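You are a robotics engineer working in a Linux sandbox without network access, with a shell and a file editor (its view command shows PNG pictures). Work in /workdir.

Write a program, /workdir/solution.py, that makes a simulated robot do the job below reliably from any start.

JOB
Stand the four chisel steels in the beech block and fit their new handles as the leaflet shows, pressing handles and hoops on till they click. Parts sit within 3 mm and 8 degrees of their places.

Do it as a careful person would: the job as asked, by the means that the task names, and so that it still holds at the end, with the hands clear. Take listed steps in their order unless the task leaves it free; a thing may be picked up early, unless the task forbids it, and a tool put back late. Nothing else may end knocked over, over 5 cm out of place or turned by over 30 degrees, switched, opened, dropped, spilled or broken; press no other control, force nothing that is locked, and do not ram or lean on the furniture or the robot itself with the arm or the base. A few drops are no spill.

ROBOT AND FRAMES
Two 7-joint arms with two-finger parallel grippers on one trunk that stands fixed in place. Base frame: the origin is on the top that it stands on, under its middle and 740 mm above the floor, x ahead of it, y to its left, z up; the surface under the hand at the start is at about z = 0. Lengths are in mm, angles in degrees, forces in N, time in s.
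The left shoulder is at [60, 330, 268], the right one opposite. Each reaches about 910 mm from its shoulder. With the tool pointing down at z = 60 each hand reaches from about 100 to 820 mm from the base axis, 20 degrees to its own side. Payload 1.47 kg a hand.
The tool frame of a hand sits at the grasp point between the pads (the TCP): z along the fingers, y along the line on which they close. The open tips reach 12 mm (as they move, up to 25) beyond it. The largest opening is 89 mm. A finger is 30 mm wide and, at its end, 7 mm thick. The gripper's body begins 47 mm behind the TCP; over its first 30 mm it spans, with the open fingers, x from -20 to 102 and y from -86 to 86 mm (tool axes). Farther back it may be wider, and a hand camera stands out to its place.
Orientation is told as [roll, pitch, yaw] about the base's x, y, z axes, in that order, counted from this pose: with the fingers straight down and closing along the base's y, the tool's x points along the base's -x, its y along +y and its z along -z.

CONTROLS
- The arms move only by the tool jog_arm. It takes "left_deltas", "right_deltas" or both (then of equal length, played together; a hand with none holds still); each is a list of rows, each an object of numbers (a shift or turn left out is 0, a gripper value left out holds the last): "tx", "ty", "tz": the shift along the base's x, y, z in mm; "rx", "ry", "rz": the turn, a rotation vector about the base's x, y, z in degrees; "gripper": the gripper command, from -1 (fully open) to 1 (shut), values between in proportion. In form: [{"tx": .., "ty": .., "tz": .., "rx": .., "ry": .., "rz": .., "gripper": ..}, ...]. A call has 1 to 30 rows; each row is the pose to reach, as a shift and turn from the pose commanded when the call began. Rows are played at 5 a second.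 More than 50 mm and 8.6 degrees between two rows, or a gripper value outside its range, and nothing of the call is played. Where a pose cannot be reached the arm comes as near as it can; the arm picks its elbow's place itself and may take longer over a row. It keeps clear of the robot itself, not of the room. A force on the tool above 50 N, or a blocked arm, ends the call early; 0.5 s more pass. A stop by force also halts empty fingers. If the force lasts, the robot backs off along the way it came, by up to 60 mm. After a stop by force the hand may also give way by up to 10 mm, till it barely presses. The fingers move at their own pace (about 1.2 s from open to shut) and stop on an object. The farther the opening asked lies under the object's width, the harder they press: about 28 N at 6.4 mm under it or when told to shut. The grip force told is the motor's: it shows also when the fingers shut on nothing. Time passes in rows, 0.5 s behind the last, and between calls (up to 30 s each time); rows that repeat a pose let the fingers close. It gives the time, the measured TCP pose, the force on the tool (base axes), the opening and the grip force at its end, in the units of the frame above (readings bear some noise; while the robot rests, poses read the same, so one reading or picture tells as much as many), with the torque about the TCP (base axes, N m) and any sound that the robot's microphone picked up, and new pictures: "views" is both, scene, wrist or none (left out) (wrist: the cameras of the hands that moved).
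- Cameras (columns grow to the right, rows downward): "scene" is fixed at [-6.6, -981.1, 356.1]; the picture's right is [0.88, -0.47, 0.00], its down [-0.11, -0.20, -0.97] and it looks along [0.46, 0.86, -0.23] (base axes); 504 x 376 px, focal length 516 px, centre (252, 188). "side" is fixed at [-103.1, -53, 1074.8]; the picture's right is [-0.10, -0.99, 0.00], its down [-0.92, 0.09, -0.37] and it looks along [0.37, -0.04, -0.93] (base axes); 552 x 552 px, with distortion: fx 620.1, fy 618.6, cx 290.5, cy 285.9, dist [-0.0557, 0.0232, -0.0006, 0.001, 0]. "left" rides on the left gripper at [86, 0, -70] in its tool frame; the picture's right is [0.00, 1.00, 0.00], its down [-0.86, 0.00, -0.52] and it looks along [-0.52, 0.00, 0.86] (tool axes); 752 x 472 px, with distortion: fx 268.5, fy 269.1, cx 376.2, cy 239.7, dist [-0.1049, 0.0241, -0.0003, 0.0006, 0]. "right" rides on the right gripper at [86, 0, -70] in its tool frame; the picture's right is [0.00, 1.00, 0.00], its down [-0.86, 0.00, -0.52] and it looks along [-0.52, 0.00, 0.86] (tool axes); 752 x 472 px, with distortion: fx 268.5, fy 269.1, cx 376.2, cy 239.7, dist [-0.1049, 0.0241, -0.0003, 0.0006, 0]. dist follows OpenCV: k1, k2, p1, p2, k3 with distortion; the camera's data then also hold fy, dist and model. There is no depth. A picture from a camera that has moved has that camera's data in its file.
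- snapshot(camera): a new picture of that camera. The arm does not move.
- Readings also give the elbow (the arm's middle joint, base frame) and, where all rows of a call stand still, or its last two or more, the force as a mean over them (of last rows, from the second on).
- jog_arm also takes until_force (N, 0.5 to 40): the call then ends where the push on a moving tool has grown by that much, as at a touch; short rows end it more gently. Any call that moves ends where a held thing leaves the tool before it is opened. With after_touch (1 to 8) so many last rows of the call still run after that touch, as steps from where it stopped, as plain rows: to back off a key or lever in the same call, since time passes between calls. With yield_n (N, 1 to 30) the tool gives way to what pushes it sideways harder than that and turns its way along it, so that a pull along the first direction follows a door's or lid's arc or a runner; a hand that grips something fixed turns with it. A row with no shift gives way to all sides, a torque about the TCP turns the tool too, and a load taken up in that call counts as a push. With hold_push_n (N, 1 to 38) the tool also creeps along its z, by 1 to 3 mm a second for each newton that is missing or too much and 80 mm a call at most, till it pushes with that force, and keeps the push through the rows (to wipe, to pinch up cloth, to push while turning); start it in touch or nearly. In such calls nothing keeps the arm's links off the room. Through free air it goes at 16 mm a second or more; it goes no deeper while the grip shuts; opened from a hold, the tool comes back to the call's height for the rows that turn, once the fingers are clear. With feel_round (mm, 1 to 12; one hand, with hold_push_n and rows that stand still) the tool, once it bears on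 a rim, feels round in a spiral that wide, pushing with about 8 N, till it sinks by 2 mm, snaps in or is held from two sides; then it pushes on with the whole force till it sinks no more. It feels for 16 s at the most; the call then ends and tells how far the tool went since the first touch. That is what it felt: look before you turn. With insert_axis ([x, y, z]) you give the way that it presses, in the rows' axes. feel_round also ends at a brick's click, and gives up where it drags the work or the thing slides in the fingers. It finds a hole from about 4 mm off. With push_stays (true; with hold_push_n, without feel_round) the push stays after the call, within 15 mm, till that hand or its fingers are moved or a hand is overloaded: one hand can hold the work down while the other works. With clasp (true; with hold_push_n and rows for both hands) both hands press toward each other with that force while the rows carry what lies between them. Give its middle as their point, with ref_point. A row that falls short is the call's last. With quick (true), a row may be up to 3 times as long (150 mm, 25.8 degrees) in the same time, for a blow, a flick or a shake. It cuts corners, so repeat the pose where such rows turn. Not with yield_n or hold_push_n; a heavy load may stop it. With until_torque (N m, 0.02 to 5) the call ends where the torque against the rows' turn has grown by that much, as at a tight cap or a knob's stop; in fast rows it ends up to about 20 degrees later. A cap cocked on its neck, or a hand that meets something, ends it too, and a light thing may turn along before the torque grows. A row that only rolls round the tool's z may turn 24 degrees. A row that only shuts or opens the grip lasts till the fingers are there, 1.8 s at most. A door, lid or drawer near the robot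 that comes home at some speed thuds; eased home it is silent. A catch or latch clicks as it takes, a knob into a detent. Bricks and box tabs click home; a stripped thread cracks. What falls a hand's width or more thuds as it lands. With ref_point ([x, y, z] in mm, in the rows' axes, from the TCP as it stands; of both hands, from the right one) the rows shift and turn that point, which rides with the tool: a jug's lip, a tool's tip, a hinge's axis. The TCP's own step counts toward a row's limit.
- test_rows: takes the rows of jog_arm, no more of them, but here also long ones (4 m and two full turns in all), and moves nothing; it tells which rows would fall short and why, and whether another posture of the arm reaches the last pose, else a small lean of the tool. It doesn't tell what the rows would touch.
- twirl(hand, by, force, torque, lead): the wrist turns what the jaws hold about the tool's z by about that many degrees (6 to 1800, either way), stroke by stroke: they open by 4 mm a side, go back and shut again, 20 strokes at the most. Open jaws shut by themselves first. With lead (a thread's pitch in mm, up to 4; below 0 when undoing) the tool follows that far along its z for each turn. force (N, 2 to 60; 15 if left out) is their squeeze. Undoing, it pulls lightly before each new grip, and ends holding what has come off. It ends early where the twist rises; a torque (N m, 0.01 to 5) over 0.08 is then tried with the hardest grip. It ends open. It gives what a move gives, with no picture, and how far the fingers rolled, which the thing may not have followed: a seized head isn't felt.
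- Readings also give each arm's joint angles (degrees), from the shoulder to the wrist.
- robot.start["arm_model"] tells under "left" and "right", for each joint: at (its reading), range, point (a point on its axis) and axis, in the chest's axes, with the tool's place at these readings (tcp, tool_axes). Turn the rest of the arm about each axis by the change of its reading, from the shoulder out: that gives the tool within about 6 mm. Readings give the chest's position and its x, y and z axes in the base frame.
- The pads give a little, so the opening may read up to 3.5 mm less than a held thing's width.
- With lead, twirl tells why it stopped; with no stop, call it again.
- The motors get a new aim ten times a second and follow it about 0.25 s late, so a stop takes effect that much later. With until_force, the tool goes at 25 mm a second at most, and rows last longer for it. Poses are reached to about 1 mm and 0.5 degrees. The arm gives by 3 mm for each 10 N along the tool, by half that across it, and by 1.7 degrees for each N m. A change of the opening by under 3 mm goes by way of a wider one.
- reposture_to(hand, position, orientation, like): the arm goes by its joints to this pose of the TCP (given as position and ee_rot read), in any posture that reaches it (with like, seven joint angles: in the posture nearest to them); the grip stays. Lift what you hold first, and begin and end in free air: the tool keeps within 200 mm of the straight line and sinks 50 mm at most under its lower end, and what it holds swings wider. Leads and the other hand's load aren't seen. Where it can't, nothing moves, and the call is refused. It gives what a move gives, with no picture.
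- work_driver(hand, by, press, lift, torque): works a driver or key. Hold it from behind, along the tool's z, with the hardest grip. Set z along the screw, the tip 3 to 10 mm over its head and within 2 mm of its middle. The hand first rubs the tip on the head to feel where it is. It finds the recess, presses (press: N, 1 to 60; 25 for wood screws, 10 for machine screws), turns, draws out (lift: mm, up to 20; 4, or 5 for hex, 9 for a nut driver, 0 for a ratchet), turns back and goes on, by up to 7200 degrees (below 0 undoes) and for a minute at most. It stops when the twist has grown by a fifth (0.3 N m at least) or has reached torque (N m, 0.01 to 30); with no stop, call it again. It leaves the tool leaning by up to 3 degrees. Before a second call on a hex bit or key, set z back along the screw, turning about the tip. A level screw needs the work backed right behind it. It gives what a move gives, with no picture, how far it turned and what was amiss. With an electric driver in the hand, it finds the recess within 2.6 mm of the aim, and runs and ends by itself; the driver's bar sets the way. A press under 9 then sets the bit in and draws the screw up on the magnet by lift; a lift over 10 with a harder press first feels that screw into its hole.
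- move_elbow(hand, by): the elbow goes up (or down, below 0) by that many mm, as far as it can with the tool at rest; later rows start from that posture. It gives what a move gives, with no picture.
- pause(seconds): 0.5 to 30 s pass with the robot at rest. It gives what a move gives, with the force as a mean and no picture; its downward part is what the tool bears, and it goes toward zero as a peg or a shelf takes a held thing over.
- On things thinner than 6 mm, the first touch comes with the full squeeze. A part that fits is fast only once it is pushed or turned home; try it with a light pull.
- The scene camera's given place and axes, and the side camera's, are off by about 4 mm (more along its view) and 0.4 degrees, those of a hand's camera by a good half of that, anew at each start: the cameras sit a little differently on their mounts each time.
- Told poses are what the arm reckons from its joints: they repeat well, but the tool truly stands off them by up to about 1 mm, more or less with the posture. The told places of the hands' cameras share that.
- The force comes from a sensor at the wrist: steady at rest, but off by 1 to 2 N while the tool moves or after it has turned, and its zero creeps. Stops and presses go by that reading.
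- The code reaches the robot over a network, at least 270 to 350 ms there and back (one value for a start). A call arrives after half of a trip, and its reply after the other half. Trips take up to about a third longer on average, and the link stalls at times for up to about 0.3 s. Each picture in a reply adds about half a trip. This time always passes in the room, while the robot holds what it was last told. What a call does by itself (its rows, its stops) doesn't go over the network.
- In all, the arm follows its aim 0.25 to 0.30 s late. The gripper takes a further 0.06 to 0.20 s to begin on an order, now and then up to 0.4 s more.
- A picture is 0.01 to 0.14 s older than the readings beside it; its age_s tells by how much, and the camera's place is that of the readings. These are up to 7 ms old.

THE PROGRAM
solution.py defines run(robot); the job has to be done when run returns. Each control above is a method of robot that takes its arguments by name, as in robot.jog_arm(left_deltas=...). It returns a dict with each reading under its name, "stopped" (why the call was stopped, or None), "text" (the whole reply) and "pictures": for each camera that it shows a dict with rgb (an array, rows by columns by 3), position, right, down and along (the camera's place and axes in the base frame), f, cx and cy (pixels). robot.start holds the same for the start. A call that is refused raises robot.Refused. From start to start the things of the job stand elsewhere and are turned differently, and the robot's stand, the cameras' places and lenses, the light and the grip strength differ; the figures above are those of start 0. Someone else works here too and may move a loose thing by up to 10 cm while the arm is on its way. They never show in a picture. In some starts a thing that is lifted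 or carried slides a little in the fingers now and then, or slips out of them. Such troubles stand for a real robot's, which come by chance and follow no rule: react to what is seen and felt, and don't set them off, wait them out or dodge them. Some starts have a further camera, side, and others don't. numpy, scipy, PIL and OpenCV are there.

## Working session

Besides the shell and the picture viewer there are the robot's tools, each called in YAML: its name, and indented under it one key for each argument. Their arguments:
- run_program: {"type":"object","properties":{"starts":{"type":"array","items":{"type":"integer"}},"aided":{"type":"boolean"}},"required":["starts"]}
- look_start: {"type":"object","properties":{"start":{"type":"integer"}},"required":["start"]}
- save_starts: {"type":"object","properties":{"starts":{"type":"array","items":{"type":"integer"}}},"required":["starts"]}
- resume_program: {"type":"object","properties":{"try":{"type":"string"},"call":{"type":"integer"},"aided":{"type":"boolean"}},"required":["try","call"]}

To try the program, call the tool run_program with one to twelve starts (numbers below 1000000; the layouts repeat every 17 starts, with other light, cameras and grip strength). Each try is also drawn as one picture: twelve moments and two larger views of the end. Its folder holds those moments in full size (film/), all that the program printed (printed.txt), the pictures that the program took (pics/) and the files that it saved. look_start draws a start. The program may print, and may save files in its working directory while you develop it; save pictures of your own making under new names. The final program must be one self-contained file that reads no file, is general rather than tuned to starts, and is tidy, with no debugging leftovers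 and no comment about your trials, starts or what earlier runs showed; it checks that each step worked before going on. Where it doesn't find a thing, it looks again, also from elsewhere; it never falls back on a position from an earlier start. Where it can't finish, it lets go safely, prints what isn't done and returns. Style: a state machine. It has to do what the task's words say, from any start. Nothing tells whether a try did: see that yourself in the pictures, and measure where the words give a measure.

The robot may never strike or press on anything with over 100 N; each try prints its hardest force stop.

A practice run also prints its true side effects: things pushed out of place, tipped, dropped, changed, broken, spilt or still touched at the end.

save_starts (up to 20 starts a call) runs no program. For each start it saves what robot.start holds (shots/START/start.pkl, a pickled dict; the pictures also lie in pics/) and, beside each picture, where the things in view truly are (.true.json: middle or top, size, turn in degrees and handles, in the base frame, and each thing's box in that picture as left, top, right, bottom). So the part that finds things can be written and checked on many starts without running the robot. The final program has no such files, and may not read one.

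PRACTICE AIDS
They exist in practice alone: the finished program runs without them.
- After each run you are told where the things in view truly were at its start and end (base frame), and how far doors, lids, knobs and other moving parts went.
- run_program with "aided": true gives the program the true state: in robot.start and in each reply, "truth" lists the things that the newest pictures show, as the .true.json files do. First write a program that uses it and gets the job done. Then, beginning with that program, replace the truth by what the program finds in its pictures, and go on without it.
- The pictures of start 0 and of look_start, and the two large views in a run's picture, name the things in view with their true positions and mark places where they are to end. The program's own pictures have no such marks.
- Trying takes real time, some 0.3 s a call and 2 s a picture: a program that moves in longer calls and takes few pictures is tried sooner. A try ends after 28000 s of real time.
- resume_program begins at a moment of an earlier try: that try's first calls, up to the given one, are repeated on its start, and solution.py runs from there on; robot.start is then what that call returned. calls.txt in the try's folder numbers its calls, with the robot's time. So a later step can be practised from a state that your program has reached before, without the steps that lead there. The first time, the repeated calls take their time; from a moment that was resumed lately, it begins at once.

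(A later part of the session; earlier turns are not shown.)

```bash
cd /workdir; mkdir -p dev; cat > dev/ls_truth.py <<'E'
import json,glob,sys,pickle
for s in range(17):
    T={}
    for f in sorted(glob.glob(f'shots/{s}/pics/*.true.json')):
        for t in json.load(open(f))['things']:
            T[(t['name'],tuple(t['centre']))]=t
    st=pickle.load(open(f'shots/{s}/start.pkl','rb'))
    print('== start',s,len(T),list(st['pictures']),st['left_position'],st['right_position'],st['left_ee_rot'],st['right_ee_rot'],st['chest position'])
    for k in sorted(T):
        t=T[k]; print('  ',t['name'].ljust(22),t['centre'],t['size'],'yaw',t['yaw'],'tilt',t['tilt'],t['foot_top_z'], {kk:vv for kk,vv in t.items() if kk not in ('name','centre','size','yaw','tilt','foot_top_z','box')} or '')
E
python3 dev/ls_truth.py
```

```text
== start 0 16 ['scene', 'right', 'left', 'side'] [368.7, 131.5, 346.3] [340.7, -191.6, 369.5] [0.0, 0.0, 0.1] [0.0, 0.0, 0.0] [0.0, 0.0, 268.0]
   ash handle             [351.0, -335.0, 69.0] [32.0, 32.0, 114.0] yaw -56.0 tilt 0 [12.0, 127.0] 
   boxwood handle         [482.0, -314.0, 69.0] [32.0, 32.0, 114.0] yaw 111.0 tilt 0 [12.0, 127.0] 
   brass ferrule          [166.0, 217.0, 8.0] [23.0, 23.0, 16.0] yaw -59.0 tilt 0 [0.0, 16.0] 
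   brass ferrule          [233.0, -12.0, 20.0] [23.0, 23.0, 16.0] yaw -133.0 tilt 0 [12.0, 28.0] 
   brass ferrule          [468.0, 275.0, 20.0] [23.0, 23.0, 16.0] yaw -151.0 tilt 0 [12.0, 28.0] 
   brass ferrule          [503.0, 96.0, 20.0] [23.0, 23.0, 16.0] yaw 45.0 tilt 0 [12.0, 28.0] 
   broadest chisel steel  [483.0, 26.0, 19.0] [30.0, 19.0, 144.0] yaw -176.0 tilt 86 [4.0, 33.0] 
   medium chisel steel    [389.0, 215.0, 88.0] [19.0, 19.0, 144.0] yaw -90.0 tilt 1 [16.0, 160.0] 
   narrow chisel steel    [469.0, 135.0, 88.0] [19.0, 19.0, 144.0] yaw -90.0 tilt 1 [16.0, 160.0] 
   stained handle         [158.0, -248.0, 15.0] [32.0, 32.0, 114.0] yaw -92.0 tilt 88 [-10.0, 39.0] 
   steel hoop             [243.0, -140.0, 18.0] [28.0, 27.0, 12.0] yaw 48.0 tilt 0 [12.0, 25.0] 
   steel hoop             [323.0, -442.0, 18.0] [28.0, 27.0, 12.0] yaw -139.0 tilt 0 [12.0, 25.0] 
   steel hoop             [434.0, -87.0, 18.0] [28.0, 27.0, 12.0] yaw -14.0 tilt 0 [12.0, 25.0] 
   steel hoop             [523.0, -434.0, 14.0] [28.0, 27.0, 12.0] yaw -63.0 tilt 40 [-3.0, 30.0] 
   walnut handle          [259.0, -429.0, 69.0] [32.0, 32.0, 114.0] yaw 76.0 tilt 0 [12.0, 127.0] 
   wide chisel steel      [469.0, 215.0, 88.0] [22.0, 19.0, 144.0] yaw -90.0 tilt 1 [16.0, 160.0] 
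== start 1 16 ['scene', 'right', 'left', 'side'] [415.6, 348.8, 311.9] [384.4, -73.7, 372.5] [-0.1, 0.0, 0.1] [0.0, 0.0, 0.0] [-0.1, 0.0, 268.2]
   ash handle             [123.0, -9.0, 57.0] [32.0, 32.0, 114.0] yaw 42.0 tilt 0 [0.0, 115.0] 
   boxwood handle         [515.0, -101.0, 57.0] [32.0, 32.0, 114.0] yaw 74.0 tilt 0 [0.0, 115.0] 
   brass ferrule          [200.0, 133.0, 20.0] [23.0, 23.0, 16.0] yaw 142.0 tilt 0 [12.0, 28.0] 
   brass ferrule          [314.0, 557.0, 8.0] [23.0, 23.0, 16.0] yaw -158.0 tilt 0 [0.0, 16.0] 
   brass ferrule          [379.0, 509.0, 20.0] [23.0, 23.0, 16.0] yaw -171.0 tilt 0 [12.0, 28.0] 
   brass ferrule          [397.0, 153.0, 20.0] [23.0, 23.0, 16.0] yaw 154.0 tilt 0 [12.0, 28.0] 
   broadest chisel steel  [458.0, 86.0, 19.0] [30.0, 19.0, 144.0] yaw -175.0 tilt 86 [4.0, 33.0] 
   medium chisel steel    [339.0, 465.0, 88.0] [19.0, 19.0, 144.0] yaw -90.0 tilt 1 [16.0, 160.0] 
   narrow chisel steel    [419.0, 385.0, 88.0] [19.0, 19.0, 144.0] yaw -90.0 tilt 1 [16.0, 160.0] 
   stained handle         [459.0, -139.0, 69.0] [32.0, 32.0, 114.0] yaw -158.0 tilt 0 [12.0, 127.0] 
   steel hoop             [90.0, -209.0, 6.0] [28.0, 27.0, 12.0] yaw 66.0 tilt 0 [0.0, 13.0] 
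   steel hoop             [172.0, 219.0, 18.0] [28.0, 27.0, 12.0] yaw -173.0 tilt 0 [12.0, 25.0] 
   steel hoop             [364.0, 84.0, 18.0] [28.0, 27.0, 12.0] yaw -26.0 tilt 0 [12.0, 25.0] 
   steel hoop             [410.0, 57.0, 18.0] [28.0, 27.0, 12.0] yaw 85.0 tilt 0 [12.0, 25.0] 
   walnut handle          [382.0, -140.0, 69.0] [32.0, 32.0, 114.0] yaw 137.0 tilt 0 [12.0, 127.0] 
   wide chisel steel      [419.0, 465.0, 88.0] [22.0, 19.0, 144.0] yaw -90.0 tilt 1 [16.0, 160.0] 
== start 2 16 ['scene', 'right', 'left', 'side'] [370.1, 128.0, 311.9] [368.6, -132.1, 314.1] [0.0, 0.1, 0.1] [0.0, 0.0, 0.0] [-0.1, -0.1, 268.0]
   ash handle             [458.0, -448.0, 15.0] [32.0, 32.0, 114.0] yaw 175.0 tilt 87 [-7.0, 37.0] 
   boxwood handle         [453.0, -257.0, 69.0] [32.0, 32.0, 114.0] yaw -126.0 tilt 0 [12.0, 127.0] 
   brass ferrule          [231.0, 63.0, 20.0] [23.0, 23.0, 16.0] yaw 144.0 tilt 0 [12.0, 28.0] 
   brass ferrule          [423.0, 69.0, 20.0] [23.0, 23.0, 16.0] yaw -119.0 tilt 0 [12.0, 28.0] 
   brass ferrule          [462.0, 177.0, 20.0] [23.0, 23.0, 16.0] yaw 162.0 tilt 0 [12.0, 28.0] 
   brass ferrule          [562.0, 328.0, 8.0] [23.0, 23.0, 16.0] yaw -28.0 tilt 0 [0.0, 16.0] 
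   broadest chisel steel  [506.0, 377.0, 17.0] [30.0, 19.0, 144.0] yaw -94.0 tilt 78 [-9.0, 42.0] 
   medium chisel steel    [389.0, 315.0, 88.0] [19.0, 19.0, 144.0] yaw -90.0 tilt 1 [16.0, 160.0] 
   narrow chisel steel    [469.0, 235.0, 88.0] [19.0, 19.0, 144.0] yaw -90.0 tilt 1 [16.0, 160.0] 
   stained handle         [565.0, -251.0, 57.0] [32.0, 32.0, 114.0] yaw 45.0 tilt 0 [0.0, 115.0] 
   steel hoop             [208.0, -340.0, 14.0] [28.0, 27.0, 12.0] yaw 30.0 tilt 43 [-3.0, 31.0] 
   steel hoop             [247.0, -43.0, 18.0] [28.0, 27.0, 12.0] yaw 125.0 tilt 0 [12.0, 25.0] 
   steel hoop             [414.0, -127.0, 18.0] [28.0, 27.0, 12.0] yaw -16.0 tilt 0 [12.0, 25.0] 
   steel hoop             [523.0, -326.0, 14.0] [28.0, 27.0, 12.0] yaw -21.0 tilt 42 [-2.0, 30.0] 
   walnut handle          [375.0, -249.0, 69.0] [32.0, 32.0, 114.0] yaw -117.0 tilt 0 [12.0, 127.0] 
   wide chisel steel      [469.0, 315.0, 88.0] [22.0, 19.0, 144.0] yaw -90.0 tilt 1 [16.0, 160.0] 
== start 3 16 ['scene', 'right', 'left', 'side'] [479.4, 117.0, 272.8] [415.0, -205.0, 317.9] [0.0, 0.0, 0.0] [0.0, -0.1, 0.0] [-0.1, 0.0, 267.9]
   ash handle             [443.0, -261.0, 69.0] [32.0, 32.0, 114.0] yaw -43.0 tilt 0 [12.0, 127.0] 
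   boxwood handle         [218.0, -109.0, 69.0] [32.0, 32.0, 114.0] yaw -164.0 tilt 0 [12.0, 127.0] 
   brass ferrule          [217.0, 329.0, 20.0] [23.0, 23.0, 16.0] yaw 4.0 tilt 0 [12.0, 28.0] 
   brass ferrule          [427.0, 365.0, 20.0] [23.0, 23.0, 16.0] yaw 178.0 tilt 0 [12.0, 28.0] 
   brass ferrule          [491.0, 109.0, 20.0] [23.0, 23.0, 16.0] yaw 115.0 tilt 0 [12.0, 28.0] 
   brass ferrule          [526.0, 243.0, 14.0] [23.0, 23.0, 16.0] yaw -76.0 tilt 39 [-2.0, 29.0] 
   broadest chisel steel  [249.0, 96.0, 20.0] [30.0, 19.0, 144.0] yaw -148.0 tilt 89 [5.0, 36.0] 
   medium chisel steel    [389.0, 315.0, 88.0] [19.0, 19.0, 144.0] yaw -90.0 tilt 1 [16.0, 160.0] 
   narrow chisel steel    [469.0, 235.0, 88.0] [19.0, 19.0, 144.0] yaw -90.0 tilt 1 [16.0, 160.0] 
   stained handle         [293.0, -238.0, 69.0] [32.0, 32.0, 114.0] yaw -29.0 tilt 0 [12.0, 127.0] 
   steel hoop             [251.0, -444.0, 6.0] [28.0, 27.0, 12.0] yaw 114.0 tilt 0 [0.0, 13.0] 
   steel hoop             [398.0, -429.0, 6.0] [28.0, 27.0, 12.0] yaw 4.0 tilt 180 [0.0, 13.0] 
   steel hoop             [461.0, -85.0, 18.0] [28.0, 27.0, 12.0] yaw 143.0 tilt 0 [12.0, 25.0] 
   steel hoop             [463.0, -142.0, 18.0] [28.0, 27.0, 12.0] yaw 94.0 tilt 0 [12.0, 25.0] 
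   walnut handle          [472.0, -371.0, 69.0] [32.0, 32.0, 114.0] yaw -118.0 tilt 0 [12.0, 127.0] 
   wide chisel steel      [469.0, 315.0, 88.0] [22.0, 19.0, 144.0] yaw -90.0 tilt 1 [16.0, 160.0] 
== start 4 16 ['scene', 'right', 'left', 'side'] [377.8, 104.0, 354.5] [359.7, -155.1, 349.2] [-0.1, 0.0, 0.1] [0.0, 0.0, 0.1] [-0.0, 0.1, 267.8]
   ash handle             [220.0, -319.0, 69.0] [32.0, 32.0, 114.0] yaw -129.0 tilt 0 [12.0, 127.0] 
   boxwood handle         [247.0, -133.0, 69.0] [32.0, 32.0, 114.0] yaw 15.0 tilt 0 [12.0, 127.0] 
   brass ferrule          [235.0, 259.0, 20.0] [23.0, 23.0, 16.0] yaw 131.0 tilt 0 [12.0, 28.0] 
   brass ferrule          [340.0, 263.0, 20.0] [23.0, 23.0, 16.0] yaw -130.0 tilt 0 [12.0, 28.0] 
   brass ferrule          [388.0, 358.0, 20.0] [23.0, 23.0, 16.0] yaw 153.0 tilt 0 [12.0, 28.0] 
   brass ferrule          [466.0, 17.0, 20.0] [23.0, 23.0, 16.0] yaw -176.0 tilt 0 [12.0, 28.0] 
   broadest chisel steel  [423.0, 187.0, 19.0] [30.0, 19.0, 144.0] yaw 170.0 tilt 86 [4.0, 33.0] 
   medium chisel steel    [389.0, 315.0, 88.0] [19.0, 19.0, 144.0] yaw -90.0 tilt 1 [16.0, 160.0] 
   narrow chisel steel    [469.0, 235.0, 88.0] [19.0, 19.0, 144.0] yaw -90.0 tilt 1 [16.0, 160.0] 
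   stained handle         [232.0, -49.0, 69.0] [32.0, 32.0, 114.0] yaw -98.0 tilt 0 [12.0, 127.0] 
   steel hoop             [252.0, -397.0, 14.0] [28.0, 27.0, 12.0] yaw 73.0 tilt 43 [-2.0, 30.0] 
   steel hoop             [339.0, -198.0, 18.0] [28.0, 27.0, 12.0] yaw -80.0 tilt 0 [12.0, 25.0] 
   steel hoop             [437.0, -376.0, 18.0] [28.0, 27.0, 12.0] yaw -7.0 tilt 0 [12.0, 25.0] 
   steel hoop             [445.0, -251.0, 18.0] [28.0, 27.0, 12.0] yaw -56.0 tilt 0 [12.0, 25.0] 
   walnut handle          [462.0, -74.0, 69.0] [32.0, 32.0, 114.0] yaw 121.0 tilt 0 [12.0, 127.0] 
   wide chisel steel      [469.0, 315.0, 88.0] [22.0, 19.0, 144.0] yaw -90.0 tilt 1 [16.0, 160.0] 
== start 5 16 ['scene', 'right', 'left', 'side'] [316.5, 48.5, 380.4] [374.8, -270.8, 324.9] [0.0, 0.0, 0.1] [0.0, 0.0, 0.0] [0.1, 0.0, 268.2]
   ash handle             [157.0, -128.0, 15.0] [32.0, 32.0, 114.0] yaw 79.0 tilt 89 [-6.0, 36.0] 
   boxwood handle         [424.0, -391.0, 69.0] [32.0, 32.0, 114.0] yaw -143.0 tilt 0 [12.0, 127.0] 
   brass ferrule          [171.0, 44.0, 8.0] [23.0, 23.0, 16.0] yaw 8.0 tilt 0 [0.0, 16.0] 
   brass ferrule          [271.0, 305.0, 12.0] [23.0, 23.0, 16.0] yaw -1.0 tilt 90 [-5.0, 28.0] 
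   brass ferrule          [288.0, 92.0, 20.0] [23.0, 23.0, 16.0] yaw 154.0 tilt 0 [12.0, 28.0] 
   brass ferrule          [393.0, 281.0, 20.0] [23.0, 23.0, 16.0] yaw 178.0 tilt 0 [12.0, 28.0] 
   broadest chisel steel  [234.0, -37.0, 16.0] [30.0, 19.0, 144.0] yaw -51.0 tilt 94 [1.0, 31.0] 
   medium chisel steel    [389.0, 215.0, 88.0] [19.0, 19.0, 144.0] yaw -90.0 tilt 1 [16.0, 160.0] 
   narrow chisel steel    [469.0, 135.0, 88.0] [19.0, 19.0, 144.0] yaw -90.0 tilt 1 [16.0, 160.0] 
   stained handle         [430.0, -182.0, 69.0] [32.0, 32.0, 114.0] yaw 146.0 tilt 0 [12.0, 127.0] 
   steel hoop             [152.0, -225.0, 6.0] [28.0, 27.0, 12.0] yaw 19.0 tilt 0 [0.0, 13.0] 
   steel hoop             [181.0, -311.0, 6.0] [28.0, 27.0, 12.0] yaw 58.0 tilt 0 [0.0, 13.0] 
   steel hoop             [249.0, -366.0, 18.0] [28.0, 27.0, 12.0] yaw 14.0 tilt 0 [12.0, 25.0] 
   steel hoop             [470.0, -485.0, 18.0] [28.0, 27.0, 12.0] yaw -37.0 tilt 0 [12.0, 25.0] 
   walnut handle          [225.0, -481.0, 69.0] [32.0, 32.0, 114.0] yaw -178.0 tilt 0 [12.0, 127.0] 
   wide chisel steel      [469.0, 215.0, 88.0] [22.0, 19.0, 144.0] yaw -90.0 tilt 1 [16.0, 160.0] 
== start 6 16 ['scene', 'right', 'left', 'side'] [376.6, 108.4, 322.0] [350.5, -174.3, 329.9] [0.0, 0.0, 0.0] [0.0, 0.0, 0.0] [0.2, -0.0, 268.0]
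   ash handle             [534.0, -252.0, 57.0] [32.0, 32.0, 114.0] yaw -85.0 tilt 0 [0.0, 115.0] 
   boxwood handle         [496.0, -133.0, 69.0] [32.0, 32.0, 114.0] yaw -96.0 tilt 0 [12.0, 127.0] 
   brass ferrule          [242.0, 198.0, 20.0] [23.0, 23.0, 16.0] yaw -90.0 tilt 0 [12.0, 28.0] 
   brass ferrule          [251.0, -27.0, 20.0] [23.0, 23.0, 16.0] yaw -47.0 tilt 0 [12.0, 28.0] 
   brass ferrule          [263.0, 346.0, 20.0] [23.0, 23.0, 16.0] yaw 100.0 tilt 0 [12.0, 28.0] 
   brass ferrule          [422.0, 13.0, 20.0] [23.0, 23.0, 16.0] yaw -170.0 tilt 0 [12.0, 28.0] 
   broadest chisel steel  [217.0, 154.0, 15.0] [30.0, 19.0, 144.0] yaw -123.0 tilt 90 [5.0, 24.0] 
   medium chisel steel    [389.0, 315.0, 88.0] [19.0, 19.0, 144.0] yaw -90.0 tilt 1 [16.0, 160.0] 
   narrow chisel steel    [469.0, 235.0, 88.0] [19.0, 19.0, 144.0] yaw -90.0 tilt 1 [16.0, 160.0] 
   stained handle         [171.0, -171.0, 57.0] [32.0, 32.0, 114.0] yaw 102.0 tilt 0 [0.0, 115.0] 
   steel hoop             [182.0, -341.0, 6.0] [28.0, 27.0, 12.0] yaw -85.0 tilt 180 [0.0, 13.0] 
   steel hoop             [244.0, -96.0, 18.0] [28.0, 27.0, 12.0] yaw -145.0 tilt 0 [12.0, 25.0] 
   steel hoop             [371.0, -220.0, 18.0] [28.0, 27.0, 12.0] yaw -156.0 tilt 0 [12.0, 25.0] 
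   steel hoop             [471.0, -340.0, 18.0] [28.0, 27.0, 12.0] yaw -104.0 tilt 0 [12.0, 25.0] 
   walnut handle          [433.0, -47.0, 69.0] [32.0, 32.0, 114.0] yaw 2.0 tilt 0 [12.0, 127.0] 
   wide chisel steel      [469.0, 315.0, 88.0] [22.0, 19.0, 144.0] yaw -90.0 tilt 1 [16.0, 160.0] 
== start 7 16 ['scene', 'right', 'left', 'side'] [375.7, 110.2, 318.4] [334.2, -204.5, 357.9] [0.0, 0.0, 0.0] [0.0, 0.0, 0.0] [-0.0, 0.1, 268.0]
   ash handle             [447.0, -117.0, 69.0] [32.0, 32.0, 114.0] yaw 76.0 tilt 0 [12.0, 127.0] 
   boxwood handle         [464.0, -238.0, 69.0] [32.0, 32.0, 114.0] yaw 20.0 tilt 0 [12.0, 127.0] 
   brass ferrule          [156.0, 203.0, 8.0] [23.0, 23.0, 16.0] yaw -20.0 tilt 0 [0.0, 16.0] 
   brass ferrule          [171.0, 86.0, 8.0] [23.0, 23.0, 16.0] yaw 127.0 tilt 0 [0.0, 16.0] 
   brass ferrule          [525.0, 162.0, 13.0] [23.0, 23.0, 16.0] yaw 63.0 tilt 45 [-3.0, 30.0] 
   brass ferrule          [546.0, 209.0, 8.0] [23.0, 23.0, 16.0] yaw 68.0 tilt 0 [0.0, 16.0] 
   broadest chisel steel  [502.0, 301.0, 10.0] [30.0, 19.0, 144.0] yaw -99.0 tilt 90 [-6.0, 26.0] 
   medium chisel steel    [389.0, 215.0, 88.0] [19.0, 19.0, 144.0] yaw -90.0 tilt 1 [16.0, 160.0] 
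   narrow chisel steel    [469.0, 135.0, 88.0] [19.0, 19.0, 144.0] yaw -90.0 tilt 1 [16.0, 160.0] 
   stained handle         [466.0, -59.0, 69.0] [32.0, 32.0, 114.0] yaw -174.0 tilt 0 [12.0, 127.0] 
   steel hoop             [208.0, -309.0, 14.0] [28.0, 27.0, 12.0] yaw 36.0 tilt 43 [-3.0, 31.0] 
   steel hoop             [220.0, -146.0, 18.0] [28.0, 27.0, 12.0] yaw -157.0 tilt 0 [12.0, 25.0] 
   steel hoop             [244.0, -484.0, 18.0] [28.0, 27.0, 12.0] yaw -121.0 tilt 0 [12.0, 25.0] 
   steel hoop             [414.0, -284.0, 18.0] [28.0, 27.0, 12.0] yaw 89.0 tilt 0 [12.0, 25.0] 
   walnut handle          [463.0, -183.0, 69.0] [32.0, 32.0, 114.0] yaw 71.0 tilt 0 [12.0, 127.0] 
   wide chisel steel      [469.0, 215.0, 88.0] [22.0, 19.0, 144.0] yaw -90.0 tilt 1 [16.0, 160.0] 
== start 8 16 ['scene', 'right', 'left', 'side'] [468.3, 411.6, 314.6] [386.9, -60.1, 298.1] [0.0, -0.1, 0.0] [0.0, 0.0, 0.0] [-0.0, -0.1, 268.1]
   ash handle             [139.0, 66.0, 57.0] [32.0, 32.0, 114.0] yaw 143.0 tilt 0 [0.0, 115.0] 
   boxwood handle         [413.0, -89.0, 69.0] [32.0, 32.0, 114.0] yaw 180.0 tilt 0 [12.0, 127.0] 
   brass ferrule          [201.0, 386.0, 20.0] [23.0, 23.0, 16.0] yaw -105.0 tilt 0 [12.0, 28.0] 
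   brass ferrule          [340.0, 417.0, 20.0] [23.0, 23.0, 16.0] yaw 70.0 tilt 0 [12.0, 28.0] 
   brass ferrule          [420.0, 216.0, 20.0] [23.0, 23.0, 16.0] yaw 94.0 tilt 0 [12.0, 28.0] 
   brass ferrule          [517.0, 371.0, 8.0] [23.0, 23.0, 16.0] yaw -27.0 tilt 0 [0.0, 16.0] 
   broadest chisel steel  [405.0, 484.0, 12.0] [30.0, 19.0, 144.0] yaw 11.0 tilt 93 [-2.0, 26.0] 
   medium chisel steel    [339.0, 365.0, 88.0] [19.0, 19.0, 144.0] yaw -90.0 tilt 1 [16.0, 160.0] 
   narrow chisel steel    [419.0, 285.0, 88.0] [19.0, 19.0, 144.0] yaw -90.0 tilt 1 [16.0, 160.0] 
   stained handle         [370.0, -198.0, 69.0] [32.0, 32.0, 114.0] yaw -174.0 tilt 0 [12.0, 127.0] 
   steel hoop             [84.0, -210.0, 6.0] [28.0, 27.0, 12.0] yaw 93.0 tilt 0 [0.0, 13.0] 
   steel hoop             [200.0, 8.0, 18.0] [28.0, 27.0, 12.0] yaw 154.0 tilt 0 [12.0, 25.0] 
   steel hoop             [216.0, -348.0, 14.0] [28.0, 27.0, 12.0] yaw 32.0 tilt 39 [-3.0, 31.0] 
   steel hoop             [334.0, -144.0, 18.0] [28.0, 27.0, 12.0] yaw -40.0 tilt 0 [12.0, 25.0] 
   walnut handle          [452.0, -331.0, 69.0] [32.0, 32.0, 114.0] yaw -146.0 tilt 0 [12.0, 127.0] 
   wide chisel steel      [419.0, 365.0, 88.0] [22.0, 19.0, 144.0] yaw -90.0 tilt 1 [16.0, 160.0] 
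== start 9 16 ['scene', 'right', 'left', 'side'] [350.3, 382.0, 347.5] [387.1, 58.7, 333.8] [0.2, 0.0, -0.1] [0.0, 0.0, 0.0] [0.2, 0.0, 268.1]
   ash handle             [326.0, -194.0, 69.0] [32.0, 32.0, 114.0] yaw 3.0 tilt 0 [12.0, 127.0] 
   boxwood handle         [432.0, 136.0, 69.0] [32.0, 32.0, 114.0] yaw 58.0 tilt 0 [12.0, 127.0] 
   brass ferrule          [163.0, 367.0, 8.0] [23.0, 23.0, 16.0] yaw 171.0 tilt 0 [0.0, 16.0] 
   brass ferrule          [201.0, 119.0, 8.0] [23.0, 23.0, 16.0] yaw -102.0 tilt 0 [0.0, 16.0] 
   brass ferrule          [397.0, 536.0, 20.0] [23.0, 23.0, 16.0] yaw -118.0 tilt 0 [12.0, 28.0] 
   brass ferrule          [533.0, 464.0, 8.0] [23.0, 23.0, 16.0] yaw -45.0 tilt 0 [0.0, 16.0] 
   broadest chisel steel  [434.0, 217.0, 21.0] [30.0, 19.0, 144.0] yaw 133.0 tilt 89 [6.0, 35.0] 
   medium chisel steel    [389.0, 465.0, 88.0] [19.0, 19.0, 144.0] yaw -90.0 tilt 1 [16.0, 160.0] 
   narrow chisel steel    [469.0, 385.0, 88.0] [19.0, 19.0, 144.0] yaw -90.0 tilt 1 [16.0, 160.0] 
   stained handle         [329.0, -49.0, 69.0] [32.0, 32.0, 114.0] yaw 54.0 tilt 0 [12.0, 127.0] 
   steel hoop             [125.0, 211.0, 6.0] [28.0, 27.0, 12.0] yaw -14.0 tilt 0 [0.0, 13.0] 
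   steel hoop             [229.0, 68.0, 18.0] [28.0, 27.0, 12.0] yaw -89.0 tilt 0 [12.0, 25.0] 
   steel hoop             [412.0, -143.0, 18.0] [28.0, 27.0, 12.0] yaw 38.0 tilt 0 [12.0, 25.0] 
   steel hoop             [437.0, -295.0, 6.0] [28.0, 27.0, 12.0] yaw 178.0 tilt 0 [0.0, 13.0] 
   walnut handle          [174.0, 64.0, 57.0] [32.0, 32.0, 114.0] yaw 57.0 tilt 0 [0.0, 115.0] 
   wide chisel steel      [469.0, 465.0, 88.0] [22.0, 19.0, 144.0] yaw -90.0 tilt 1 [16.0, 160.0] 
== start 10 16 ['scene', 'right', 'left', 'side'] [368.5, 133.9, 325.2] [433.2, -163.8, 301.9] [0.2, 0.0, 0.1] [0.1, 0.0, 0.0] [-0.0, -0.1, 268.0]
   ash handle             [461.0, -72.0, 69.0] [32.0, 32.0, 114.0] yaw -42.0 tilt 0 [12.0, 127.0] 
   boxwood handle         [531.0, -418.0, 57.0] [32.0, 32.0, 114.0] yaw -19.0 tilt 0 [0.0, 115.0] 
   brass ferrule          [227.0, -107.0, 20.0] [23.0, 23.0, 16.0] yaw 174.0 tilt 0 [12.0, 28.0] 
   brass ferrule          [283.0, 252.0, 20.0] [23.0, 23.0, 16.0] yaw -26.0 tilt 0 [12.0, 28.0] 
   brass ferrule          [344.0, 165.0, 20.0] [23.0, 23.0, 16.0] yaw 178.0 tilt 0 [12.0, 28.0] 
   brass ferrule          [530.0, 298.0, 11.0] [23.0, 23.0, 16.0] yaw -53.0 tilt 90 [-2.0, 25.0] 
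   broadest chisel steel  [457.0, 272.0, 19.0] [30.0, 19.0, 144.0] yaw 70.0 tilt 86 [1.0, 36.0] 
   medium chisel steel    [391.0, 215.0, 88.0] [19.0, 19.0, 144.0] yaw -90.0 tilt 1 [16.0, 160.0] 
   narrow chisel steel    [471.0, 135.0, 88.0] [19.0, 19.0, 144.0] yaw -90.0 tilt 1 [16.0, 160.0] 
   stained handle         [385.0, -371.0, 69.0] [32.0, 32.0, 114.0] yaw -39.0 tilt 0 [12.0, 127.0] 
   steel hoop             [117.0, -199.0, 6.0] [28.0, 27.0, 12.0] yaw -2.0 tilt 0 [0.0, 13.0] 
   steel hoop             [336.0, -487.0, 18.0] [28.0, 27.0, 12.0] yaw 87.0 tilt 0 [12.0, 25.0] 
   steel hoop             [418.0, -179.0, 18.0] [28.0, 27.0, 12.0] yaw -126.0 tilt 0 [12.0, 25.0] 
   steel hoop             [450.0, -471.0, 18.0] [28.0, 27.0, 12.0] yaw -66.0 tilt 0 [12.0, 25.0] 
   walnut handle          [486.0, -290.0, 69.0] [32.0, 32.0, 114.0] yaw -179.0 tilt 0 [12.0, 127.0] 
   wide chisel steel      [471.0, 215.0, 88.0] [22.0, 19.0, 144.0] yaw -90.0 tilt 1 [16.0, 160.0] 
== start 11 16 ['scene', 'right', 'left', 'side'] [368.5, 133.2, 374.2] [406.0, -222.6, 329.3] [0.1, 0.0, 0.1] [0.0, 0.0, 0.0] [0.2, 0.1, 268.1]
   ash handle             [133.0, 12.0, 57.0] [32.0, 32.0, 114.0] yaw -115.0 tilt 0 [0.0, 115.0] 
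   boxwood handle         [393.0, -143.0, 69.0] [32.0, 32.0, 114.0] yaw -118.0 tilt 0 [12.0, 127.0] 
   brass ferrule          [124.0, 137.0, 8.0] [23.0, 23.0, 16.0] yaw 48.0 tilt 0 [0.0, 16.0] 
   brass ferrule          [191.0, 9.0, 20.0] [23.0, 23.0, 16.0] yaw 144.0 tilt 0 [12.0, 28.0] 
   brass ferrule          [293.0, 333.0, 20.0] [23.0, 23.0, 16.0] yaw -56.0 tilt 0 [12.0, 28.0] 
   brass ferrule          [405.0, 13.0, 20.0] [23.0, 23.0, 16.0] yaw -100.0 tilt 0 [12.0, 28.0] 
   broadest chisel steel  [220.0, 314.0, 19.0] [30.0, 19.0, 144.0] yaw 49.0 tilt 86 [4.0, 33.0] 
   medium chisel steel    [339.0, 315.0, 88.0] [19.0, 19.0, 144.0] yaw -90.0 tilt 1 [16.0, 160.0] 
   narrow chisel steel    [419.0, 235.0, 88.0] [19.0, 19.0, 144.0] yaw -90.0 tilt 1 [16.0, 160.0] 
   stained handle         [393.0, -34.0, 69.0] [32.0, 32.0, 114.0] yaw -23.0 tilt 0 [12.0, 127.0] 
   steel hoop             [173.0, -122.0, 18.0] [28.0, 27.0, 12.0] yaw -38.0 tilt 0 [12.0, 25.0] 
   steel hoop             [202.0, -343.0, 18.0] [28.0, 27.0, 12.0] yaw 97.0 tilt 0 [12.0, 25.0] 
   steel hoop             [271.0, -384.0, 18.0] [28.0, 27.0, 12.0] yaw -6.0 tilt 0 [12.0, 25.0] 
   steel hoop             [420.0, -433.0, 6.0] [28.0, 27.0, 12.0] yaw -30.0 tilt 0 [0.0, 13.0] 
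   walnut handle          [514.0, -297.0, 57.0] [32.0, 32.0, 114.0] yaw -109.0 tilt 0 [0.0, 115.0] 
   wide chisel steel      [419.0, 315.0, 88.0] [22.0, 19.0, 144.0] yaw -90.0 tilt 1 [16.0, 160.0] 
== start 12 16 ['scene', 'right', 'left', 'side'] [393.5, 242.3, 280.8] [378.0, -101.0, 319.9] [0.0, 0.1, 0.1] [0.0, 0.0, 0.0] [-0.1, -0.1, 268.1]
   ash handle             [226.0, 79.0, 69.0] [32.0, 32.0, 114.0] yaw 1.0 tilt 0 [12.0, 127.0] 
   boxwood handle         [442.0, -31.0, 69.0] [32.0, 32.0, 114.0] yaw 120.0 tilt 0 [12.0, 127.0] 
   brass ferrule          [169.0, 424.0, 8.0] [23.0, 23.0, 16.0] yaw -46.0 tilt 0 [0.0, 16.0] 
   brass ferrule          [179.0, 149.0, 8.0] [23.0, 23.0, 16.0] yaw 9.0 tilt 0 [0.0, 16.0] 
   brass ferrule          [448.0, 505.0, 8.0] [23.0, 23.0, 16.0] yaw 106.0 tilt 0 [0.0, 16.0] 
   brass ferrule          [512.0, 319.0, 20.0] [23.0, 23.0, 16.0] yaw 20.0 tilt 0 [12.0, 28.0] 
   broadest chisel steel  [441.0, 238.0, 19.0] [30.0, 19.0, 144.0] yaw 36.0 tilt 86 [4.0, 33.0] 
   medium chisel steel    [389.0, 415.0, 88.0] [19.0, 19.0, 144.0] yaw -90.0 tilt 1 [16.0, 160.0] 
   narrow chisel steel    [469.0, 335.0, 88.0] [19.0, 19.0, 144.0] yaw -90.0 tilt 1 [16.0, 160.0] 
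   stained handle         [161.0, -179.0, 57.0] [32.0, 32.0, 114.0] yaw 12.0 tilt 0 [0.0, 115.0] 
   steel hoop             [141.0, 82.0, 6.0] [28.0, 27.0, 12.0] yaw -118.0 tilt 0 [0.0, 13.0] 
   steel hoop             [204.0, 29.0, 13.0] [28.0, 27.0, 12.0] yaw -95.0 tilt 33 [-1.0, 26.0] 
   steel hoop             [231.0, -81.0, 18.0] [28.0, 27.0, 12.0] yaw -101.0 tilt 0 [12.0, 25.0] 
   steel hoop             [256.0, -250.0, 18.0] [28.0, 27.0, 12.0] yaw -142.0 tilt 0 [12.0, 25.0] 
   walnut handle          [470.0, 81.0, 69.0] [32.0, 32.0, 114.0] yaw -49.0 tilt 0 [12.0, 127.0] 
   wide chisel steel      [469.0, 415.0, 88.0] [22.0, 19.0, 144.0] yaw -90.0 tilt 1 [16.0, 160.0] 
== start 13 16 ['scene', 'right', 'left', 'side'] [423.3, 389.8, 329.3] [388.1, -54.7, 319.9] [0.0, 0.0, 0.0] [0.1, 0.0, -0.1] [0.2, -0.0, 268.0]
   ash handle             [510.0, -61.0, 69.0] [32.0, 32.0, 114.0] yaw 7.0 tilt 0 [12.0, 127.0] 
   boxwood handle         [187.0, -103.0, 57.0] [32.0, 32.0, 114.0] yaw -29.0 tilt 0 [0.0, 115.0] 
   brass ferrule          [185.0, 388.0, 8.0] [23.0, 23.0, 16.0] yaw -116.0 tilt 0 [0.0, 16.0] 
   brass ferrule          [205.0, 118.0, 14.0] [23.0, 23.0, 16.0] yaw -52.0 tilt 42 [-3.0, 30.0] 
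   brass ferrule          [285.0, 447.0, 20.0] [23.0, 23.0, 16.0] yaw -110.0 tilt 0 [12.0, 28.0] 
   brass ferrule          [445.0, 112.0, 20.0] [23.0, 23.0, 16.0] yaw 49.0 tilt 0 [12.0, 28.0] 
   broadest chisel steel  [487.0, 29.0, 19.0] [30.0, 19.0, 144.0] yaw -27.0 tilt 86 [2.0, 35.0] 
   medium chisel steel    [389.0, 415.0, 88.0] [19.0, 19.0, 144.0] yaw -90.0 tilt 1 [16.0, 160.0] 
   narrow chisel steel    [469.0, 335.0, 88.0] [19.0, 19.0, 144.0] yaw -90.0 tilt 1 [16.0, 160.0] 
   stained handle         [175.0, 82.0, 19.0] [32.0, 32.0, 114.0] yaw -67.0 tilt 98 [-11.0, 49.0] 
   steel hoop             [223.0, -293.0, 14.0] [28.0, 27.0, 12.0] yaw 100.0 tilt 40 [-3.0, 30.0] 
   steel hoop             [237.0, -20.0, 18.0] [28.0, 27.0, 12.0] yaw -26.0 tilt 0 [12.0, 25.0] 
   steel hoop             [330.0, -255.0, 18.0] [28.0, 27.0, 12.0] yaw -171.0 tilt 0 [12.0, 25.0] 
   steel hoop             [485.0, -242.0, 18.0] [28.0, 27.0, 12.0] yaw -1.0 tilt 0 [12.0, 25.0] 
   walnut handle          [324.0, -311.0, 57.0] [32.0, 32.0, 114.0] yaw 14.0 tilt 0 [0.0, 115.0] 
   wide chisel steel      [469.0, 415.0, 88.0] [22.0, 19.0, 144.0] yaw -90.0 tilt 1 [16.0, 160.0] 
== start 14 16 ['scene', 'right', 'left', 'side'] [319.5, 30.4, 380.3] [426.2, -321.1, 275.7] [0.0, 0.0, 0.1] [0.2, 0.0, 0.0] [-0.1, 0.1, 268.0]
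   ash handle             [368.0, -326.0, 69.0] [32.0, 32.0, 114.0] yaw -43.0 tilt 0 [12.0, 127.0] 
   boxwood handle         [371.0, -176.0, 69.0] [32.0, 32.0, 114.0] yaw 133.0 tilt 0 [12.0, 127.0] 
   brass ferrule          [139.0, -60.0, 8.0] [23.0, 23.0, 16.0] yaw 141.0 tilt 0 [0.0, 16.0] 
   brass ferrule          [268.0, 251.0, 13.0] [23.0, 23.0, 16.0] yaw -150.0 tilt 38 [-3.0, 30.0] 
   brass ferrule          [334.0, 214.0, 20.0] [23.0, 23.0, 16.0] yaw 8.0 tilt 0 [12.0, 28.0] 
   brass ferrule          [429.0, -159.0, 20.0] [23.0, 23.0, 16.0] yaw -139.0 tilt 0 [12.0, 28.0] 
   broadest chisel steel  [161.0, -141.0, 15.0] [30.0, 19.0, 144.0] yaw -142.0 tilt 90 [5.0, 24.0] 
   medium chisel steel    [339.0, 165.0, 88.0] [19.0, 19.0, 144.0] yaw -90.0 tilt 1 [16.0, 160.0] 
   narrow chisel steel    [419.0, 85.0, 88.0] [19.0, 19.0, 144.0] yaw -90.0 tilt 1 [16.0, 160.0] 
   stained handle         [371.0, -256.0, 69.0] [32.0, 32.0, 114.0] yaw 46.0 tilt 0 [12.0, 127.0] 
   steel hoop             [25.0, -441.0, 6.0] [28.0, 27.0, 12.0] yaw 52.0 tilt 0 [0.0, 13.0] 
   steel hoop             [107.0, -123.0, 6.0] [28.0, 27.0, 12.0] yaw -10.0 tilt 0 [0.0, 13.0] 
   steel hoop             [378.0, -119.0, 18.0] [28.0, 27.0, 12.0] yaw 12.0 tilt 0 [12.0, 25.0] 
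   steel hoop             [456.0, -270.0, 18.0] [28.0, 27.0, 12.0] yaw -14.0 tilt 0 [12.0, 25.0] 
   walnut handle          [224.0, -527.0, 69.0] [32.0, 32.0, 114.0] yaw 82.0 tilt 0 [12.0, 127.0] 
   wide chisel steel      [419.0, 165.0, 88.0] [22.0, 19.0, 144.0] yaw -90.0 tilt 1 [16.0, 160.0] 
== start 15 16 ['scene', 'right', 'left', 'side'] [351.4, 173.1, 359.8] [367.9, -136.4, 371.6] [0.0, 0.0, 0.0] [0.0, -0.2, 0.1] [0.1, -0.1, 268.0]
   ash handle             [220.0, -233.0, 69.0] [32.0, 32.0, 114.0] yaw -63.0 tilt 0 [12.0, 127.0] 
   boxwood handle         [232.0, -434.0, 69.0] [32.0, 32.0, 114.0] yaw -16.0 tilt 0 [12.0, 127.0] 
   brass ferrule          [166.0, 225.0, 8.0] [23.0, 23.0, 16.0] yaw -95.0 tilt 0 [0.0, 16.0] 
   brass ferrule          [175.0, 50.0, 8.0] [23.0, 23.0, 16.0] yaw 91.0 tilt 0 [0.0, 16.0] 
   brass ferrule          [201.0, 285.0, 8.0] [23.0, 23.0, 16.0] yaw -17.0 tilt 0 [0.0, 16.0] 
   brass ferrule          [332.0, 138.0, 20.0] [23.0, 23.0, 16.0] yaw 177.0 tilt 0 [12.0, 28.0] 
   broadest chisel steel  [318.0, 277.0, 21.0] [30.0, 19.0, 144.0] yaw -162.0 tilt 89 [5.0, 36.0] 
   medium chisel steel    [389.0, 265.0, 88.0] [19.0, 19.0, 144.0] yaw -90.0 tilt 1 [16.0, 160.0] 
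   narrow chisel steel    [469.0, 185.0, 88.0] [19.0, 19.0, 144.0] yaw -90.0 tilt 1 [16.0, 160.0] 
   stained handle         [500.0, 45.0, 69.0] [32.0, 32.0, 114.0] yaw 80.0 tilt 0 [12.0, 127.0] 
   steel hoop             [139.0, -103.0, 6.0] [28.0, 27.0, 12.0] yaw 72.0 tilt 0 [0.0, 13.0] 
   steel hoop             [235.0, 8.0, 18.0] [28.0, 27.0, 12.0] yaw -23.0 tilt 0 [12.0, 25.0] 
   steel hoop             [328.0, -454.0, 6.0] [28.0, 27.0, 12.0] yaw -167.0 tilt 0 [0.0, 13.0] 
   steel hoop             [508.0, -55.0, 18.0] [28.0, 27.0, 12.0] yaw -61.0 tilt 0 [12.0, 25.0] 
   walnut handle          [573.0, -501.0, 15.0] [32.0, 32.0, 114.0] yaw -81.0 tilt 88 [-10.0, 39.0] 
   wide chisel steel      [469.0, 265.0, 88.0] [22.0, 19.0, 144.0] yaw -90.0 tilt 1 [16.0, 160.0] 
== start 16 16 ['scene', 'right', 'left', 'side'] [386.4, 255.1, 324.3] [433.6, -330.2, 324.6] [-0.1, 0.1, 0.1] [0.0, 0.0, -0.1] [0.1, -0.1, 268.0]
   ash handle             [281.0, -196.0, 69.0] [32.0, 32.0, 114.0] yaw -175.0 tilt 0 [12.0, 127.0] 
   boxwood handle         [43.0, -96.0, 15.0] [32.0, 32.0, 114.0] yaw 139.0 tilt 88 [-10.0, 39.0] 
   brass ferrule          [130.0, 88.0, 8.0] [23.0, 23.0, 16.0] yaw -4.0 tilt 0 [0.0, 16.0] 
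   brass ferrule          [248.0, 324.0, 20.0] [23.0, 23.0, 16.0] yaw -38.0 tilt 0 [12.0, 28.0] 
   brass ferrule          [278.0, 430.0, 20.0] [23.0, 23.0, 16.0] yaw 158.0 tilt 0 [12.0, 28.0] 
   brass ferrule          [399.0, 161.0, 20.0] [23.0, 23.0, 16.0] yaw 119.0 tilt 0 [12.0, 28.0] 
   broadest chisel steel  [569.0, 433.0, 7.0] [30.0, 19.0, 144.0] yaw -52.0 tilt 86 [-8.0, 21.0] 
   medium chisel steel    [339.0, 365.0, 88.0] [19.0, 19.0, 144.0] yaw -90.0 tilt 1 [16.0, 160.0] 
   narrow chisel steel    [419.0, 285.0, 88.0] [19.0, 19.0, 144.0] yaw -90.0 tilt 1 [16.0, 160.0] 
   stained handle         [380.0, -332.0, 69.0] [32.0, 32.0, 114.0] yaw -33.0 tilt 0 [12.0, 127.0] 
   steel hoop             [158.0, 2.0, 14.0] [28.0, 27.0, 12.0] yaw -103.0 tilt 46 [-2.0, 31.0] 
   steel hoop             [379.0, 115.0, 18.0] [28.0, 27.0, 12.0] yaw -19.0 tilt 0 [12.0, 25.0] 
   steel hoop             [426.0, -64.0, 18.0] [28.0, 27.0, 12.0] yaw 118.0 tilt 0 [12.0, 25.0] 
   steel hoop             [556.0, -208.0, 6.0] [28.0, 27.0, 12.0] yaw 122.0 tilt 0 [0.0, 13.0] 
   walnut handle          [205.0, -323.0, 27.0] [32.0, 32.0, 114.0] yaw 96.0 tilt 88 [6.0, 48.0] 
   wide chisel steel      [419.0, 365.0, 88.0] [22.0, 19.0, 144.0] yaw -90.0 tilt 1 [16.0, 160.0] 
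```

```bash
cd /workdir; cat > dev/mont.py <<'E'
import sys,cv2,numpy as np
def mont(files,cols,out,scale=1.0):
    ims=[cv2.imread(f) if isinstance(f,str) else f for f in files]
    ims=[cv2.resize(i,None,fx=scale,fy=scale,interpolation=cv2.INTER_AREA if scale<1 else cv2.INTER_CUBIC) for i in ims]
    h=max(i.shape[0] for i in ims); w=max(i.shape[1] for i in ims)
    rows=(len(ims)+cols-1)//cols
    M=np.zeros((rows*h,cols*w,3),np.uint8)
    for k,i in enumerate(ims):
        M[(k//cols)*h:(k//cols)*h+i.shape[0],(k%cols)*w:(k%cols)*w+i.shape[1]]=i
    cv2.imwrite(out,M)
if __name__=='__main__':
    mont(sys.argv[4:],int(sys.argv[2]),sys.argv[1],float(sys.argv[3]))
E
python3 dev/mont.py /tmp/a.png 3 1 shots/{0,1,2,3,4,5}/pics/000_side.png
python3 dev/mont.py /tmp/b.png 2 1 shots/{0,1,2}/pics/000_{right,left}.png
```

```text
(no output)
```

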